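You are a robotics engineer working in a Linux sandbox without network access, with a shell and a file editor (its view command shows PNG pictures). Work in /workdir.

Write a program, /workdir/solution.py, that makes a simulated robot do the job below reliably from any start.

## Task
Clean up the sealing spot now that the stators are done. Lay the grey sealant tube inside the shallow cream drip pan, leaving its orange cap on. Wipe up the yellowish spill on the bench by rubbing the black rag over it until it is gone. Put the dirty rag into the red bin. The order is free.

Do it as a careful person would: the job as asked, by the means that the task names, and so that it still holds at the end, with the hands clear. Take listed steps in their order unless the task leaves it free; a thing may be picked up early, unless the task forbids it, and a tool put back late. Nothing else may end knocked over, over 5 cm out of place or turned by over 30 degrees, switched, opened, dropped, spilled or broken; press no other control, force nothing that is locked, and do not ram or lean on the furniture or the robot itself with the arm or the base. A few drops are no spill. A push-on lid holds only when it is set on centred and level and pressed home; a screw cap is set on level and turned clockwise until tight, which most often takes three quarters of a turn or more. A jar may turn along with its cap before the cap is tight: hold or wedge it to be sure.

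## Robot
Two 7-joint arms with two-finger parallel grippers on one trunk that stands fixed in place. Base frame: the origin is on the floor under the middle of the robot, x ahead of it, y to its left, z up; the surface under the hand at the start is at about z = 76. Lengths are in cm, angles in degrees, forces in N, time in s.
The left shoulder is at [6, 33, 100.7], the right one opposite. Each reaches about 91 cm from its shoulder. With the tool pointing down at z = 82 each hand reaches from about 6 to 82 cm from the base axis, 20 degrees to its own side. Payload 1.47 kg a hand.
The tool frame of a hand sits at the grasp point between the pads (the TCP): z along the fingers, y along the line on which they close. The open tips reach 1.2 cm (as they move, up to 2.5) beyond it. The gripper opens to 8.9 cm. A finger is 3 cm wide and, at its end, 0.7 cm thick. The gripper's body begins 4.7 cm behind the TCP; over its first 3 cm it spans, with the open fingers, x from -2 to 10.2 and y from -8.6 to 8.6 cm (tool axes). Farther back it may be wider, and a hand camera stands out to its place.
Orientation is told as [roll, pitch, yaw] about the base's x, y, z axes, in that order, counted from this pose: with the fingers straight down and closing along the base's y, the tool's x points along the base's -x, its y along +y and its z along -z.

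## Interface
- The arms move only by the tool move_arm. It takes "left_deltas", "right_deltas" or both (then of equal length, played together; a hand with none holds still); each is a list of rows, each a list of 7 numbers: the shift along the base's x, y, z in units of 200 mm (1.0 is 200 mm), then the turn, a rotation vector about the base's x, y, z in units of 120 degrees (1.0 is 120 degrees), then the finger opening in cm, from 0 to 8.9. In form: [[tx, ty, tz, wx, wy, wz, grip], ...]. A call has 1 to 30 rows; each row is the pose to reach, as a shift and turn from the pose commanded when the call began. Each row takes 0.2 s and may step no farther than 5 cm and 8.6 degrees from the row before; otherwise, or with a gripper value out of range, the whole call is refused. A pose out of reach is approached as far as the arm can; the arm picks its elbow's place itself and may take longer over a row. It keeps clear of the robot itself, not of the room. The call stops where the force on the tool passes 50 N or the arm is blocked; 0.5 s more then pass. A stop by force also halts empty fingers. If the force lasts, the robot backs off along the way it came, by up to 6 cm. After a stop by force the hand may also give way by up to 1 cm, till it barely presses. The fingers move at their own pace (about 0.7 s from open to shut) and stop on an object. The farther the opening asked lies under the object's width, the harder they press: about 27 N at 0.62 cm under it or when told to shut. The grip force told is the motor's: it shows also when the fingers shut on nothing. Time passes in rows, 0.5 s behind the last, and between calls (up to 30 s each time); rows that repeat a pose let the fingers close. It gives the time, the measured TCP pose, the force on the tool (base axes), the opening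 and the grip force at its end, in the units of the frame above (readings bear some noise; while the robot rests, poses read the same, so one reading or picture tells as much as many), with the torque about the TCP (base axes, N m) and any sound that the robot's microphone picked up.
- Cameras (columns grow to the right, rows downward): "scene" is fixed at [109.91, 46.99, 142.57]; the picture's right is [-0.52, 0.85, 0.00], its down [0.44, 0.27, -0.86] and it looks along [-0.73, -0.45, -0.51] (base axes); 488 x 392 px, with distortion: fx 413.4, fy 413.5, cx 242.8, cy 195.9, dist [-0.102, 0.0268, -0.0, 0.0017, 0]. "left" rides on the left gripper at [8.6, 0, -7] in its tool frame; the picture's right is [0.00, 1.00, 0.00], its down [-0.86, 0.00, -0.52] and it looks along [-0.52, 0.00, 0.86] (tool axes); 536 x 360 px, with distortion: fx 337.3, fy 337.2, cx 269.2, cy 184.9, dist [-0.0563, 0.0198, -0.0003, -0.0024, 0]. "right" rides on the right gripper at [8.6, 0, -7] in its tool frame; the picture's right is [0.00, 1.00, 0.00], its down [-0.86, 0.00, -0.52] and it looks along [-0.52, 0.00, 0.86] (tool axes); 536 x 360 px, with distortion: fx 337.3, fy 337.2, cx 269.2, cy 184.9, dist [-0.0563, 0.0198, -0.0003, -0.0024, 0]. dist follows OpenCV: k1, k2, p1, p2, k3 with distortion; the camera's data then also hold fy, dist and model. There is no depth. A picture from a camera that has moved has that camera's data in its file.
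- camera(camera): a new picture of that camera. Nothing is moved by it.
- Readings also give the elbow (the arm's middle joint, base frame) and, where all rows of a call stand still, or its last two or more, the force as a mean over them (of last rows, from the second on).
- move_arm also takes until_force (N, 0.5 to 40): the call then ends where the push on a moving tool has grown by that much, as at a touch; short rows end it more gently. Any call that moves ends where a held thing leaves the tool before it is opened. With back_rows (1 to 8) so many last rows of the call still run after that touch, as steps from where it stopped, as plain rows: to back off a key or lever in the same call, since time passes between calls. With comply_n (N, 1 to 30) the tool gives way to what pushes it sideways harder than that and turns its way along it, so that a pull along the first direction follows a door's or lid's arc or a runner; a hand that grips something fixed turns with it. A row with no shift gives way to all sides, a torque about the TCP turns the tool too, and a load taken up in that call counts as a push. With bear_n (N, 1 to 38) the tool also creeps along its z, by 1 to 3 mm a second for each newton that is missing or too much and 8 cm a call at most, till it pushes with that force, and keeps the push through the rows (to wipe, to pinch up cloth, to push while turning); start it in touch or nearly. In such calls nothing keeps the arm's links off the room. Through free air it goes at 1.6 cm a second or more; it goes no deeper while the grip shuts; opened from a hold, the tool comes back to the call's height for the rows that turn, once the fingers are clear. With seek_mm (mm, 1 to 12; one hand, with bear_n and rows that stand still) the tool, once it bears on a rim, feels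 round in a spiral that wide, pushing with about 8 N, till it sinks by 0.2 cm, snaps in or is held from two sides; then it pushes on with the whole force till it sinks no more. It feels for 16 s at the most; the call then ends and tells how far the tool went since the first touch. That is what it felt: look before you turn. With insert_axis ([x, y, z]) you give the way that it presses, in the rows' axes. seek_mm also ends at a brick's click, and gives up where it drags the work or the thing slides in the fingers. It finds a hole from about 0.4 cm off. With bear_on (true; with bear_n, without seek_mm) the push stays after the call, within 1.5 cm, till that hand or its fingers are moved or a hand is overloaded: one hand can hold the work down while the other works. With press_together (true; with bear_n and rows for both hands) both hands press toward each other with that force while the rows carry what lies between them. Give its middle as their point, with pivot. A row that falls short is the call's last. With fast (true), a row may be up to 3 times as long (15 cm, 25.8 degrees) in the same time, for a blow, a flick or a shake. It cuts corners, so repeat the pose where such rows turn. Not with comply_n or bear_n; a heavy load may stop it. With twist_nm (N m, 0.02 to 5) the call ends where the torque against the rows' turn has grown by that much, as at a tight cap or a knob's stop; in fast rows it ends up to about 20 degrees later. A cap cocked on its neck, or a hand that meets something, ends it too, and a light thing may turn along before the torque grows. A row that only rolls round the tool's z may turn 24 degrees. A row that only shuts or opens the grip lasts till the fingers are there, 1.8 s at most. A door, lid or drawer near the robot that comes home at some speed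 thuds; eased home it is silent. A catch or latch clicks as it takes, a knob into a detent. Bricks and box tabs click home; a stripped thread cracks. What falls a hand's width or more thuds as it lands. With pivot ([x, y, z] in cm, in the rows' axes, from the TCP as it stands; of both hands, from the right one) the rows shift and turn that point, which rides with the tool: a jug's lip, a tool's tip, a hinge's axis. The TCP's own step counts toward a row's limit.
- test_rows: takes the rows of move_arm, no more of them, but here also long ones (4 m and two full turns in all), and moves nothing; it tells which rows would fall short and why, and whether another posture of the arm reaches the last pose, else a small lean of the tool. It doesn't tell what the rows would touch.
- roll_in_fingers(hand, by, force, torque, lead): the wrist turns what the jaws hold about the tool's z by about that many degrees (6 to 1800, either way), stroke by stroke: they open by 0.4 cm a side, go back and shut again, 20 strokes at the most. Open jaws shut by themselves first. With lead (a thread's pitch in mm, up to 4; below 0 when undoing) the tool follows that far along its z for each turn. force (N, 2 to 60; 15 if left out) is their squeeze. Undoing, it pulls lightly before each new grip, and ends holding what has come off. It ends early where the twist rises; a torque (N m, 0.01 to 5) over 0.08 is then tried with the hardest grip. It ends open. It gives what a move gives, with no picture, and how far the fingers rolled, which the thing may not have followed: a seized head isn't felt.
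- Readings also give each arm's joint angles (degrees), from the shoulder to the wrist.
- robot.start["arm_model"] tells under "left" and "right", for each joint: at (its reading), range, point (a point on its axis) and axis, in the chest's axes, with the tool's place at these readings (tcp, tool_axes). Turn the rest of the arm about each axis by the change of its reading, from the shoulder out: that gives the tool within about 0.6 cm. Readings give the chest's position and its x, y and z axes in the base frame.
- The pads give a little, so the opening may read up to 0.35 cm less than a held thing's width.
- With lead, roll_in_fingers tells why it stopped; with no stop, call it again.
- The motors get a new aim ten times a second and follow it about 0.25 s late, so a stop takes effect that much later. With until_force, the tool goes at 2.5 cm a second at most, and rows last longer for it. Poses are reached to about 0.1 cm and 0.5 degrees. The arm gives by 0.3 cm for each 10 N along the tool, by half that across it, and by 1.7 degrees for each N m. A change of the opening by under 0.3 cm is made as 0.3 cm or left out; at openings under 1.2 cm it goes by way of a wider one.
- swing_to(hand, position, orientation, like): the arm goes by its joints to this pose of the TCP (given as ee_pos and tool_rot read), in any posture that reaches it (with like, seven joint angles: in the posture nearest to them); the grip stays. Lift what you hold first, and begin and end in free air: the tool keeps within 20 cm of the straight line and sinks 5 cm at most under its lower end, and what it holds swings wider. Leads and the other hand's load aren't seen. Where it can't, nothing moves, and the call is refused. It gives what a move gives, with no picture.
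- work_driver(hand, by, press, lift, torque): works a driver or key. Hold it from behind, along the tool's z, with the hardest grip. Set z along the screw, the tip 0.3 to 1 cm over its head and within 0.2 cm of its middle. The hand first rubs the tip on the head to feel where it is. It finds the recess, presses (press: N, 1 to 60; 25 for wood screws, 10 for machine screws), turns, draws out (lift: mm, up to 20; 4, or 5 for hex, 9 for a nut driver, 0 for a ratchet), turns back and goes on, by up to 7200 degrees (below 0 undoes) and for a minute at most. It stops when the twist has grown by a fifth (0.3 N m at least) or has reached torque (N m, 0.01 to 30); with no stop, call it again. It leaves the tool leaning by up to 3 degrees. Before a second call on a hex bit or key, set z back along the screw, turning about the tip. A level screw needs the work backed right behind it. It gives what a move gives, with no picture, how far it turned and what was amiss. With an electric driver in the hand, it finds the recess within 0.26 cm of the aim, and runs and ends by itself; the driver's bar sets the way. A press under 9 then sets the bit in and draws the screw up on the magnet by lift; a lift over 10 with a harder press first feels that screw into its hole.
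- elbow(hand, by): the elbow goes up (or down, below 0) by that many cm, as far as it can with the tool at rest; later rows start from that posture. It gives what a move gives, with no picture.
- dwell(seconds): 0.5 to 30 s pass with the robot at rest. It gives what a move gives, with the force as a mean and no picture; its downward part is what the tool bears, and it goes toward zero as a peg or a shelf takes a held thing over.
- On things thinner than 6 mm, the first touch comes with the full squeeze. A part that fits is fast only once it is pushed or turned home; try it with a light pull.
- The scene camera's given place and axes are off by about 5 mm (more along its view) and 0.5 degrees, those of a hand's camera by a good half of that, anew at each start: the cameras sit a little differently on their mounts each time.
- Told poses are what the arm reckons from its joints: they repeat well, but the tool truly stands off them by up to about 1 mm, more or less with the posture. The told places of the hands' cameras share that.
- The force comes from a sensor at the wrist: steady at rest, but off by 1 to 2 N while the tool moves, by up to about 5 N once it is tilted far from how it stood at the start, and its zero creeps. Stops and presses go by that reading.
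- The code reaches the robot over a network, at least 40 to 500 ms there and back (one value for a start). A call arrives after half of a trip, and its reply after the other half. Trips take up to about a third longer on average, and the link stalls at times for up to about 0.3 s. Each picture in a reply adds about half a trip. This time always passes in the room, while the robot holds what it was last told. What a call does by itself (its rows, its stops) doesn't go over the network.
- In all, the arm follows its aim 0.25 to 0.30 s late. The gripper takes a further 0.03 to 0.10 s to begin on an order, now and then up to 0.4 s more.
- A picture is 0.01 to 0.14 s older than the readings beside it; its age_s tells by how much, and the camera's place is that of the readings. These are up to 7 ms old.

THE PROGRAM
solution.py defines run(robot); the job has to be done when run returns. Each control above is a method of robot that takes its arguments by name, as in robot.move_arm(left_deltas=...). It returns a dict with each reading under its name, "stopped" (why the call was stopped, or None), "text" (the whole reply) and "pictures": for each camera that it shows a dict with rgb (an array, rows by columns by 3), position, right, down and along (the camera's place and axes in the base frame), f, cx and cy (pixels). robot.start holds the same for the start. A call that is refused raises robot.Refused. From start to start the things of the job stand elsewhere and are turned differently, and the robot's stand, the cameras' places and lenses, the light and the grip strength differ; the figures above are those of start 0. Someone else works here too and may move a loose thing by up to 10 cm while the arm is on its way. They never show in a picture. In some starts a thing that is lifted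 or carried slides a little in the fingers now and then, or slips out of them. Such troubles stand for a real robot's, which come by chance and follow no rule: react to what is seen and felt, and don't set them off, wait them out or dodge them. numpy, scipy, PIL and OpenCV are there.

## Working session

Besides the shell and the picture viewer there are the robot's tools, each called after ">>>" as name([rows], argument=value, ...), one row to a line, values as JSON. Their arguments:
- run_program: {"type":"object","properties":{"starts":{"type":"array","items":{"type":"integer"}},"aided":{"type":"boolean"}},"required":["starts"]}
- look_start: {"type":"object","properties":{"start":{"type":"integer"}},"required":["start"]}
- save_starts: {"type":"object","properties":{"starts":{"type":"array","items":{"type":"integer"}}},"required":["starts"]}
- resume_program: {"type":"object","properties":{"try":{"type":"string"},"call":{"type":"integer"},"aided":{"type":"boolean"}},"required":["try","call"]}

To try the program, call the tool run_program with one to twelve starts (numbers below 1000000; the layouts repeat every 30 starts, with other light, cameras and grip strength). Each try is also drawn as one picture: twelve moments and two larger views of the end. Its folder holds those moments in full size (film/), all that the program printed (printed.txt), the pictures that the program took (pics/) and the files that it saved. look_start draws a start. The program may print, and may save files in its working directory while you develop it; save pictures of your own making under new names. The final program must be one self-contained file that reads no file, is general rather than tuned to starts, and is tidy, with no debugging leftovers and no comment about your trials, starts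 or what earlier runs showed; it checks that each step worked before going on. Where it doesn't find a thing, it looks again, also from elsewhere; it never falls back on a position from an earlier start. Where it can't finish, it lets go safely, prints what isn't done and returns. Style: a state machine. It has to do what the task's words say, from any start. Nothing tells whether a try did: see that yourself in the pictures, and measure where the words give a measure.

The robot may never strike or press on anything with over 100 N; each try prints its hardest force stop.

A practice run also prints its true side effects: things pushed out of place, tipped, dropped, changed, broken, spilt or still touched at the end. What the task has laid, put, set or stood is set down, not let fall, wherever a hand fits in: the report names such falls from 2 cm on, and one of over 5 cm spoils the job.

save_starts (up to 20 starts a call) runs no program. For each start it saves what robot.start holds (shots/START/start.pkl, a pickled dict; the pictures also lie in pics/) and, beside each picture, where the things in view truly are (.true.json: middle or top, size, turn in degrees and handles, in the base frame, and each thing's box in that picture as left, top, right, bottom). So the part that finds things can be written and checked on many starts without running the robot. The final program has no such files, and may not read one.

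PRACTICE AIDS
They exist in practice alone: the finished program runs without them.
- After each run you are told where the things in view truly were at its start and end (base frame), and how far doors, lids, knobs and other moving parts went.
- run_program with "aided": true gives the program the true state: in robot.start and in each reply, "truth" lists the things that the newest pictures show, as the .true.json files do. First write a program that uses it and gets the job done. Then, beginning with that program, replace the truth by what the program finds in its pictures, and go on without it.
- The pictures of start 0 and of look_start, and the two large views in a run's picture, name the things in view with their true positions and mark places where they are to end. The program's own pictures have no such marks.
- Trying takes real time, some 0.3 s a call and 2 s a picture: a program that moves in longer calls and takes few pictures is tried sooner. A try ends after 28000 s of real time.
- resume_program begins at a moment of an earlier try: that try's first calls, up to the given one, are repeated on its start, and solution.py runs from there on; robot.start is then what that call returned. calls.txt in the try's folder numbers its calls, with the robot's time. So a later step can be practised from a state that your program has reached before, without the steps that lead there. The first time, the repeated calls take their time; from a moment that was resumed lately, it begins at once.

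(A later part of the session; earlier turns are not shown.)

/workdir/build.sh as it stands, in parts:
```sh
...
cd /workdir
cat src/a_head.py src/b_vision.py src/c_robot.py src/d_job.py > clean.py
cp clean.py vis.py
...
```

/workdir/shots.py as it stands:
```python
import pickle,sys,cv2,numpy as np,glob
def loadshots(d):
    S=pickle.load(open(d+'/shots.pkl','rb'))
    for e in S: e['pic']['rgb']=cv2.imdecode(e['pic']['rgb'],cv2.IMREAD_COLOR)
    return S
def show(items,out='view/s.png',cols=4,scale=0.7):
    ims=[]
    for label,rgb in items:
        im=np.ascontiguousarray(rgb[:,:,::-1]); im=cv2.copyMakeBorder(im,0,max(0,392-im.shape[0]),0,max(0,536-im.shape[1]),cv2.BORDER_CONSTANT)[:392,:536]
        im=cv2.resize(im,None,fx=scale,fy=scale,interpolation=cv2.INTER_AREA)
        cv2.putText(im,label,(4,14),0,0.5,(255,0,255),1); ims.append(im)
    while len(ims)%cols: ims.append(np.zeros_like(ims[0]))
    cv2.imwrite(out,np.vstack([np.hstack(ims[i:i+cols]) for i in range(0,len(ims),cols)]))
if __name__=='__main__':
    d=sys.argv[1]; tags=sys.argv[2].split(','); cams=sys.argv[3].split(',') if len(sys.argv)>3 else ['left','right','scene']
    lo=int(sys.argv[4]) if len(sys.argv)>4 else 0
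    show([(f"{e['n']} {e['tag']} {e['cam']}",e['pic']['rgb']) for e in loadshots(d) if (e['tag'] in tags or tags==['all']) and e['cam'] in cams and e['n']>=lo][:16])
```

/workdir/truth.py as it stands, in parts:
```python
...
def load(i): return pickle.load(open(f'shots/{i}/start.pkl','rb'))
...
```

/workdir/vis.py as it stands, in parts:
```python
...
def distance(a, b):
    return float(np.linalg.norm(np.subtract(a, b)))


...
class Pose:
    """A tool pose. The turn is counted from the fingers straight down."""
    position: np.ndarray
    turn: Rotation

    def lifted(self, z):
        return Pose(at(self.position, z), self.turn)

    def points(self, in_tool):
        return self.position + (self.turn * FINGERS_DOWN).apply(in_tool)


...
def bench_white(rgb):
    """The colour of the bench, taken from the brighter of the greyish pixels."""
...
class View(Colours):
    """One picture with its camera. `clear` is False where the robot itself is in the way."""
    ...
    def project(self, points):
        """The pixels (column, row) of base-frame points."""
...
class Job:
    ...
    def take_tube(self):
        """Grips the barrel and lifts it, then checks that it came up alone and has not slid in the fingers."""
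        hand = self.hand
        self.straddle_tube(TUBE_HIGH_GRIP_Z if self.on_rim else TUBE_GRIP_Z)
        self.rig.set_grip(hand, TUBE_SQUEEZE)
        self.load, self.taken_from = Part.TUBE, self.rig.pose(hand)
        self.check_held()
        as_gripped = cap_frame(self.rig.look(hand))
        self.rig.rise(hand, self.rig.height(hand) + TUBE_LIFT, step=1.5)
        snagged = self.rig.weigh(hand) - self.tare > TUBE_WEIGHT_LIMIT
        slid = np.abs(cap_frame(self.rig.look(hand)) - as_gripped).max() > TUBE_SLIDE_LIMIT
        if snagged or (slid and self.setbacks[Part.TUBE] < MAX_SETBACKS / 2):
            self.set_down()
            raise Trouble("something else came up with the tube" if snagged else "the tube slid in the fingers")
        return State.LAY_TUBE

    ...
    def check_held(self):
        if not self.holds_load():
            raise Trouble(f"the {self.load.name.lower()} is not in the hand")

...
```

```bash
cd /workdir && for n in 37 38 39 40; do echo $n; grep -h "capframe\|TROUBLE" runs/023_start$n/log.txt | cut -c1-110; done; sed -n '/^TAKE_TUBE/,/^RECOVER/p' runs/023_start38/log.txt | cut -c1-135 | head -30; python3 shots.py runs/023_start38 take_tube,approach_tube right 12
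```

```text
37
    capframe [0.691 0.139 0.848 0.637]
    capframe [0.694 0.142 0.848 0.637]
38
    capframe [0.714 0.142 0.857 0.608]
    capframe [0.637 0.098 0.765 0.439]
  TROUBLE Trouble('the tube slid in the fingers')
    capframe [0.709 0.139 0.857 0.611]
    capframe [0.833 0.021 0.972 0.388]
  TROUBLE Trouble('stopped in row 1 (right hand): the held thing left the tool; the commanded pose is now the 
  TROUBLE Trouble('stopped in row 1 (right hand): the held thing left the tool; the commanded pose is now the 
    capframe [0.706 0.139 0.857 0.614]
    capframe [0.706 0.139 0.857 0.614]
39
    capframe [0.703 0.136 0.854 0.605]
    capframe [0.703 0.136 0.851 0.605]
    capframe [0.735 0.133 0.883 0.596]
    capframe [0.735 0.13  0.883 0.596]
40
    capframe [0.709 0.145 0.854 0.602]
    capframe [0.709 0.148 0.854 0.602]
    capframe [nan nan nan nan]
    capframe [nan nan nan nan]
TAKE_TUBE tube (44.4,-12.8,-2) pan (63.1,-3.7,-89) rag (45.6,5.9,37) bin None spill (55.3,-23.9,-74) pinch None res None clean 0
    14 move_arm r 1  t 15.5 [45.8, -12.9, 81.9] [0, 0, 178] F [0.2, -0.3, -0.1] w 5.19 0.1 j [28, 9, -1, 133, 0, 38, 28]  
    15 move_arm r 7 {'until_force': 4.0} t 17.5 [45.8, -12.9, 78.9] [0, 0, 178] F [0.3, -0.1, 0.2] w 5.19 0.1 j [27, 13, -1, 134, 0, 33
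    16 move_arm r 1  t 18.7 [45.8, -12.9, 78.9] [0, 0, 178] F [0.4, -0.1, 0.3] w 2.73 23.1 j [27, 13, -1, 134, 0, 33, 28]  
    capframe [0.714 0.142 0.857 0.608]
    18 move_arm r 3  t 20.1 [45.8, -12.9, 82.9] [0, 0, 178] F [-0.3, -0.7, -0.7] w 2.73 23.0 j [27, 8, 0, 133, 0, 40, 28]  
    19 move_arm r 1  t 21.4 [45.9, -12.9, 83.0] [0, 0, 178] F [-0.1, -0.4, -0.2] w 2.73 0.1 j [27, 8, 0, 133, 0, 40, 28]  
    20 move_arm r 1  t 22.4 [45.9, -12.9, 83.0] [0, 0, 178] F [-0.1, -0.4, -0.2] w 1.8 0.0 j [27, 8, 0, 133, 0, 40, 28]  
    21 dwell r 0  t 23.5 [45.9, -12.9, 83.0] [0, 0, 178] F [0.0, -0.4, 0.0] w 1.8 0.1 j [27, 8, 0, 133, 0, 40, 28]  
    capframe [0.637 0.098 0.765 0.439]
SET_DOWN tube (44.4,-12.8,-2) pan (63.1,-3.7,-89) rag (45.6,5.9,37) bin None spill (55.3,-23.9,-74) pinch None res None clean 0
    23 move_arm r 2  t 24.6 [45.9, -12.9, 82.9] [0, 0, 179] F [0.1, -0.8, 0.0] w 1.8 0.1 j [27, 8, 0, 133, 0, 39, 28]  
    24 move_arm r 8 {'until_force': 6.0} t 26.4 [45.9, -12.8, 81.2] [0, 0, 179] F [-0.2, -0.3, 1.7] w 1.8 0.1 j [27, 10, 0, 133, 0, 37,
    25 move_arm r 3  t 27.8 [45.9, -12.8, 81.2] [0, 0, 179] F [-0.1, -0.4, 0.1] w 4.49 0.0 j [27, 10, 0, 133, 0, 37, 28]  
    26 move_arm r 2  t 28.8 [45.9, -12.8, 84.7] [0, 0, 179] F [-0.2, -0.4, -0.1] w 4.49 0.0 j [27, 6, 0, 131, 0, 43, 28]  
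    27 move_arm r 5  t 30.4 [45.9, -12.9, 96.1] [0, 0, 179] F [0.3, -0.5, -0.2] w 4.49 0.0 j [27, -4, 0, 122, 0, 62, 28]  
  TROUBLE Trouble('the tube slid in the fingers')
RECOVER tube (44.4,-12.8,-2) pan (63.1,-3.7,-89) rag (45.6,5.9,37) bin None spill (55.3,-23.9,-74) pinch None res None clean 0
TAKE_TUBE tube (44.3,-12.0,2) pan (63.0,-3.7,-88) rag (45.6,5.9,37) bin None spill (55.3,-23.9,-74) pinch None res None clean 0
    43 move_arm r 1  t 43.5 [45.8, -12.0, 82.0] [0, 0, -178] F [0.2, -0.4, -0.2] w 5.19 0.1 j [28, 10, 0, 132, 0, 38, 25]  
    44 move_arm r 7 {'until_force': 4.0} t 45.5 [45.8, -12.0, 78.8] [0, 0, -178] F [0.3, -0.4, 0.2] w 5.19 0.1 j [28, 14, 0, 133, 0, 33
    45 move_arm r 1  t 46.7 [45.8, -12.0, 78.9] [0, 0, -178] F [0.0, -0.3, 0.3] w 2.73 23.2 j [28, 14, 0, 133, 0, 33, 26]  
    capframe [0.709 0.139 0.857 0.611]
    47 move_arm r 3  t 48.2 [45.8, -11.9, 82.9] [0, 0, -178] F [0.1, -0.2, -0.2] w 2.75 0.1 j [28, 8, 0, 132, 0, 40, 26]  
    48 dwell r 0  t 49.2 [45.8, -11.9, 82.9] [0, 0, -178] F [0.3, 0.0, 0.1] w 1.8 0.1 j [28, 8, 0, 132, 0, 40, 26]  
    capframe [0.833 0.021 0.972 0.388]
SET_DOWN tube (44.3,-12.0,2) pan (63.0,-3.7,-88) rag (45.6,5.9,37) bin None spill (55.3,-23.9,-74) pinch None res None clean 0
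    50 move_arm r 2  t 49.9 [45.8, -11.9, 82.9] [0, 0, -178] F [0.2, -0.2, -0.1] w 1.8 0.1 j [28, 8, 0, 132, 0, 40, 26] TOUCH ['stopped
  TROUBLE Trouble('stopped in row 1 (right hand): the held thing left the tool; the commanded pose is now the measured one')
  TROUBLE Trouble('stopped in row 1 (right hand): the held thing left the tool; the commanded pose is now the measured one')
```

View /workdir/view/s.png

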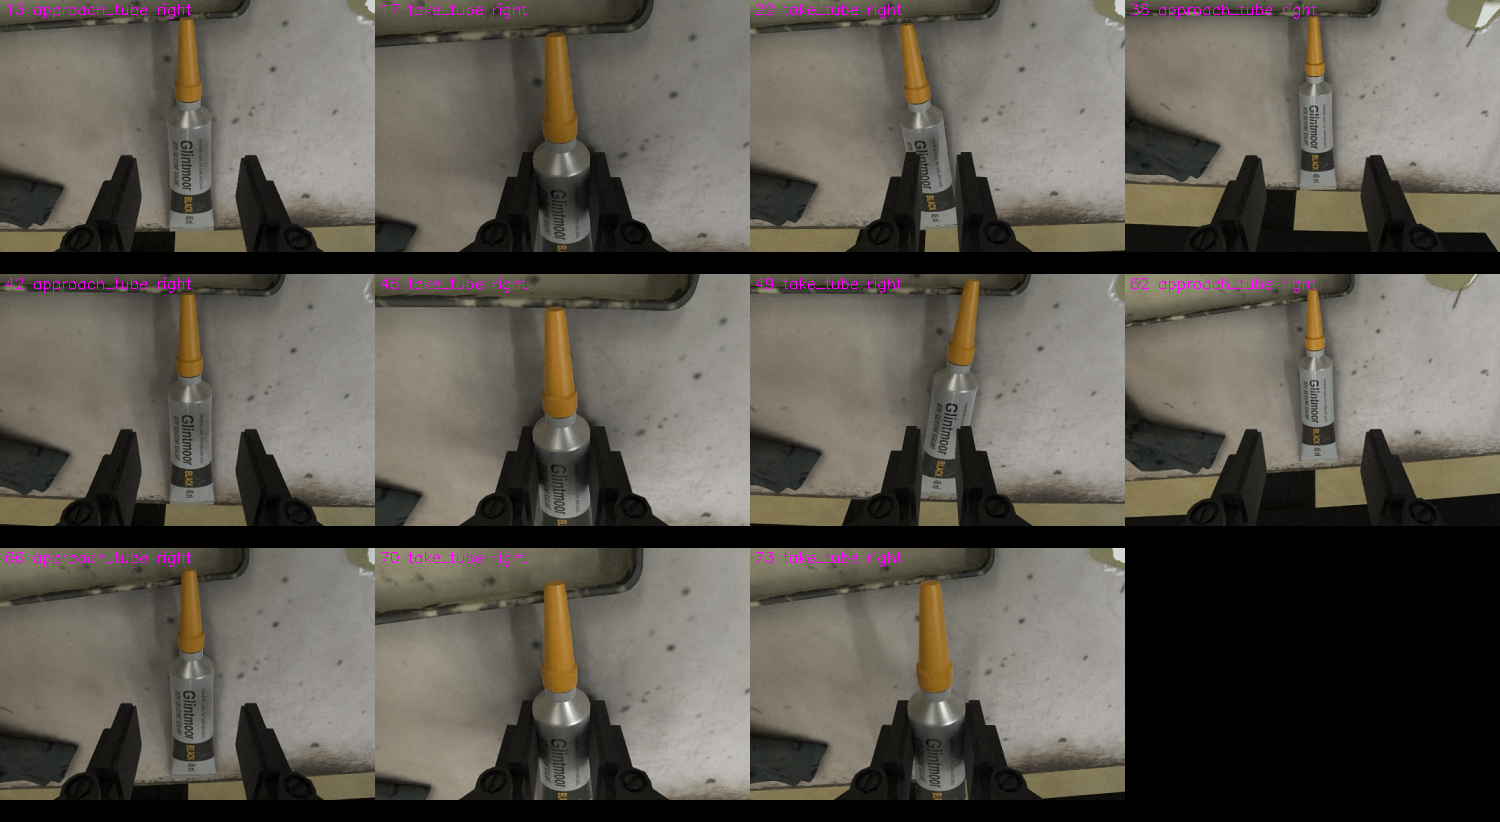

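```bash
cd /workdir && python3 - <<'E'
p='src/d_job.py'; s=open(p).read()
old='''        slid = np.abs('''
s=s.replace(old,"        self.check_held()\n"+old)
open(p,'w').write(s)
E
cp -r src src_v5; ./build.sh final; cp solution.py final_v5.py; sed -n '/def take_tube/,/return State.LAY_TUBE/p' solution.py
cat > spillpics.py <<'E'
"""before/after close views of the spill's place from a run's own pics folder"""
import glob,json,sys,cv2,numpy as np,vis
from vis import *
rows=[]
for d in sorted(glob.glob(sys.argv[1])):
    V=[]
    for j in sorted(glob.glob(d+'/pics/*_right.json')):
        p=json.load(open(j)); p['rgb']=cv2.imread(j[:-4]+'png')[:,:,::-1].copy(); V.append(p)
    white=bench_white(V[0]['rgb'])
    close=[p for p in V if p['along'][2]<-0.99 and abs(p['position'][2]-106)<0.7]
    c=np.array(close[0]['position'][:2]); last=[p for p in close if distance(p['position'][:2],c)<3][-1]
    ims=[]
    for p in (close[0],last):
        v=View(p,white); st=np.arange(-100,100)*0.1
        xy=np.stack(np.meshgrid(c[1]-st,c[0]-st)[::-1],-1)
        px=v.project(np.dstack([xy,np.full(xy.shape[:2],76.0)])).astype(np.float32)
        im=cv2.remap(p['rgb'],px,None,cv2.INTER_LINEAR).astype(float)/white*170
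        g=im.mean(2,keepdims=True); ims.append(np.clip(g+2.2*(im-g),0,255).astype(np.uint8)[:,:,::-1])
    im=np.ascontiguousarray(np.hstack(ims)); cv2.putText(im,d.split('start')[-1],(3,14),0,0.5,(255,0,255),1)
    rows.append(cv2.copyMakeBorder(im,0,4,0,8,cv2.BORDER_CONSTANT))
while len(rows)%3: rows.append(np.zeros_like(rows[0]))
cv2.imwrite('view/s.png',np.vstack([np.hstack(rows[i:i+3]) for i in range(0,len(rows),3)]))
E
python3 spillpics.py 'runs/021_*'
```

```text
1330 clean.py
    def take_tube(self):
        """Grips the barrel and lifts it, then checks that it came up alone and has not slid in the fingers."""
        hand = self.hand
        self.straddle_tube(TUBE_HIGH_GRIP_Z if self.on_rim else TUBE_GRIP_Z)
        self.rig.set_grip(hand, TUBE_SQUEEZE)
        self.load, self.taken_from = Part.TUBE, self.rig.pose(hand)
        self.check_held()
        as_gripped = cap_frame(self.rig.look(hand))
        self.rig.rise(hand, self.rig.height(hand) + TUBE_LIFT, step=1.5)
        snagged = self.rig.weigh(hand) - self.tare > TUBE_WEIGHT_LIMIT
        self.check_held()
        slid = np.abs(cap_frame(self.rig.look(hand)) - as_gripped).max() > TUBE_SLIDE_LIMIT
        if snagged or (slid and self.setbacks[Part.TUBE] < MAX_SETBACKS / 2):
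            self.set_down()
            raise Trouble("something else came up with the tube" if snagged else "the tube slid in the fingers")
        return State.LAY_TUBE
```

View /workdir/view/s.png

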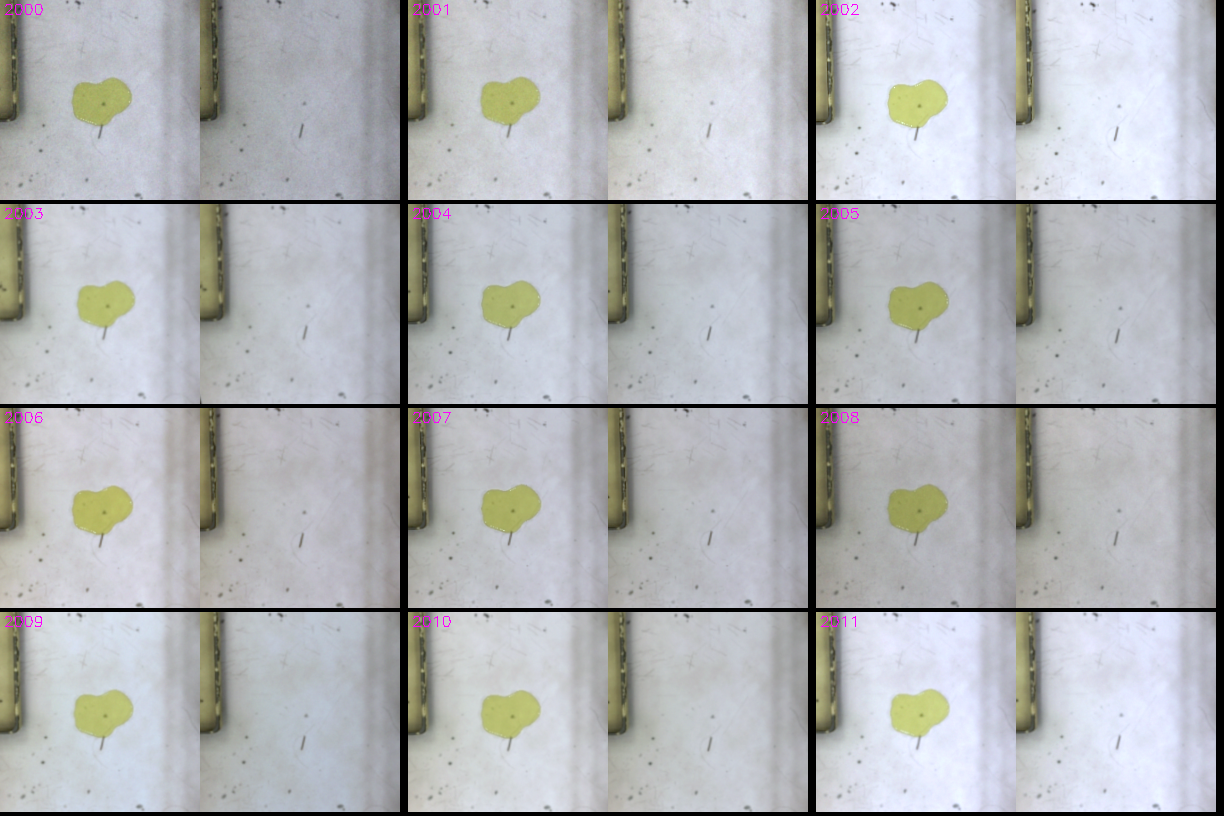

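```bash
cd /workdir && cmp solution.py final_v5.py && wc -l solution.py && python3 -c "import ast;ast.parse(open('solution.py').read())" && ls runs | tail -8
```

```text
1330 solution.py
021_start2009
021_start2010
021_start2011
022_start2003
023_start37
023_start38
023_start39
023_start40
```

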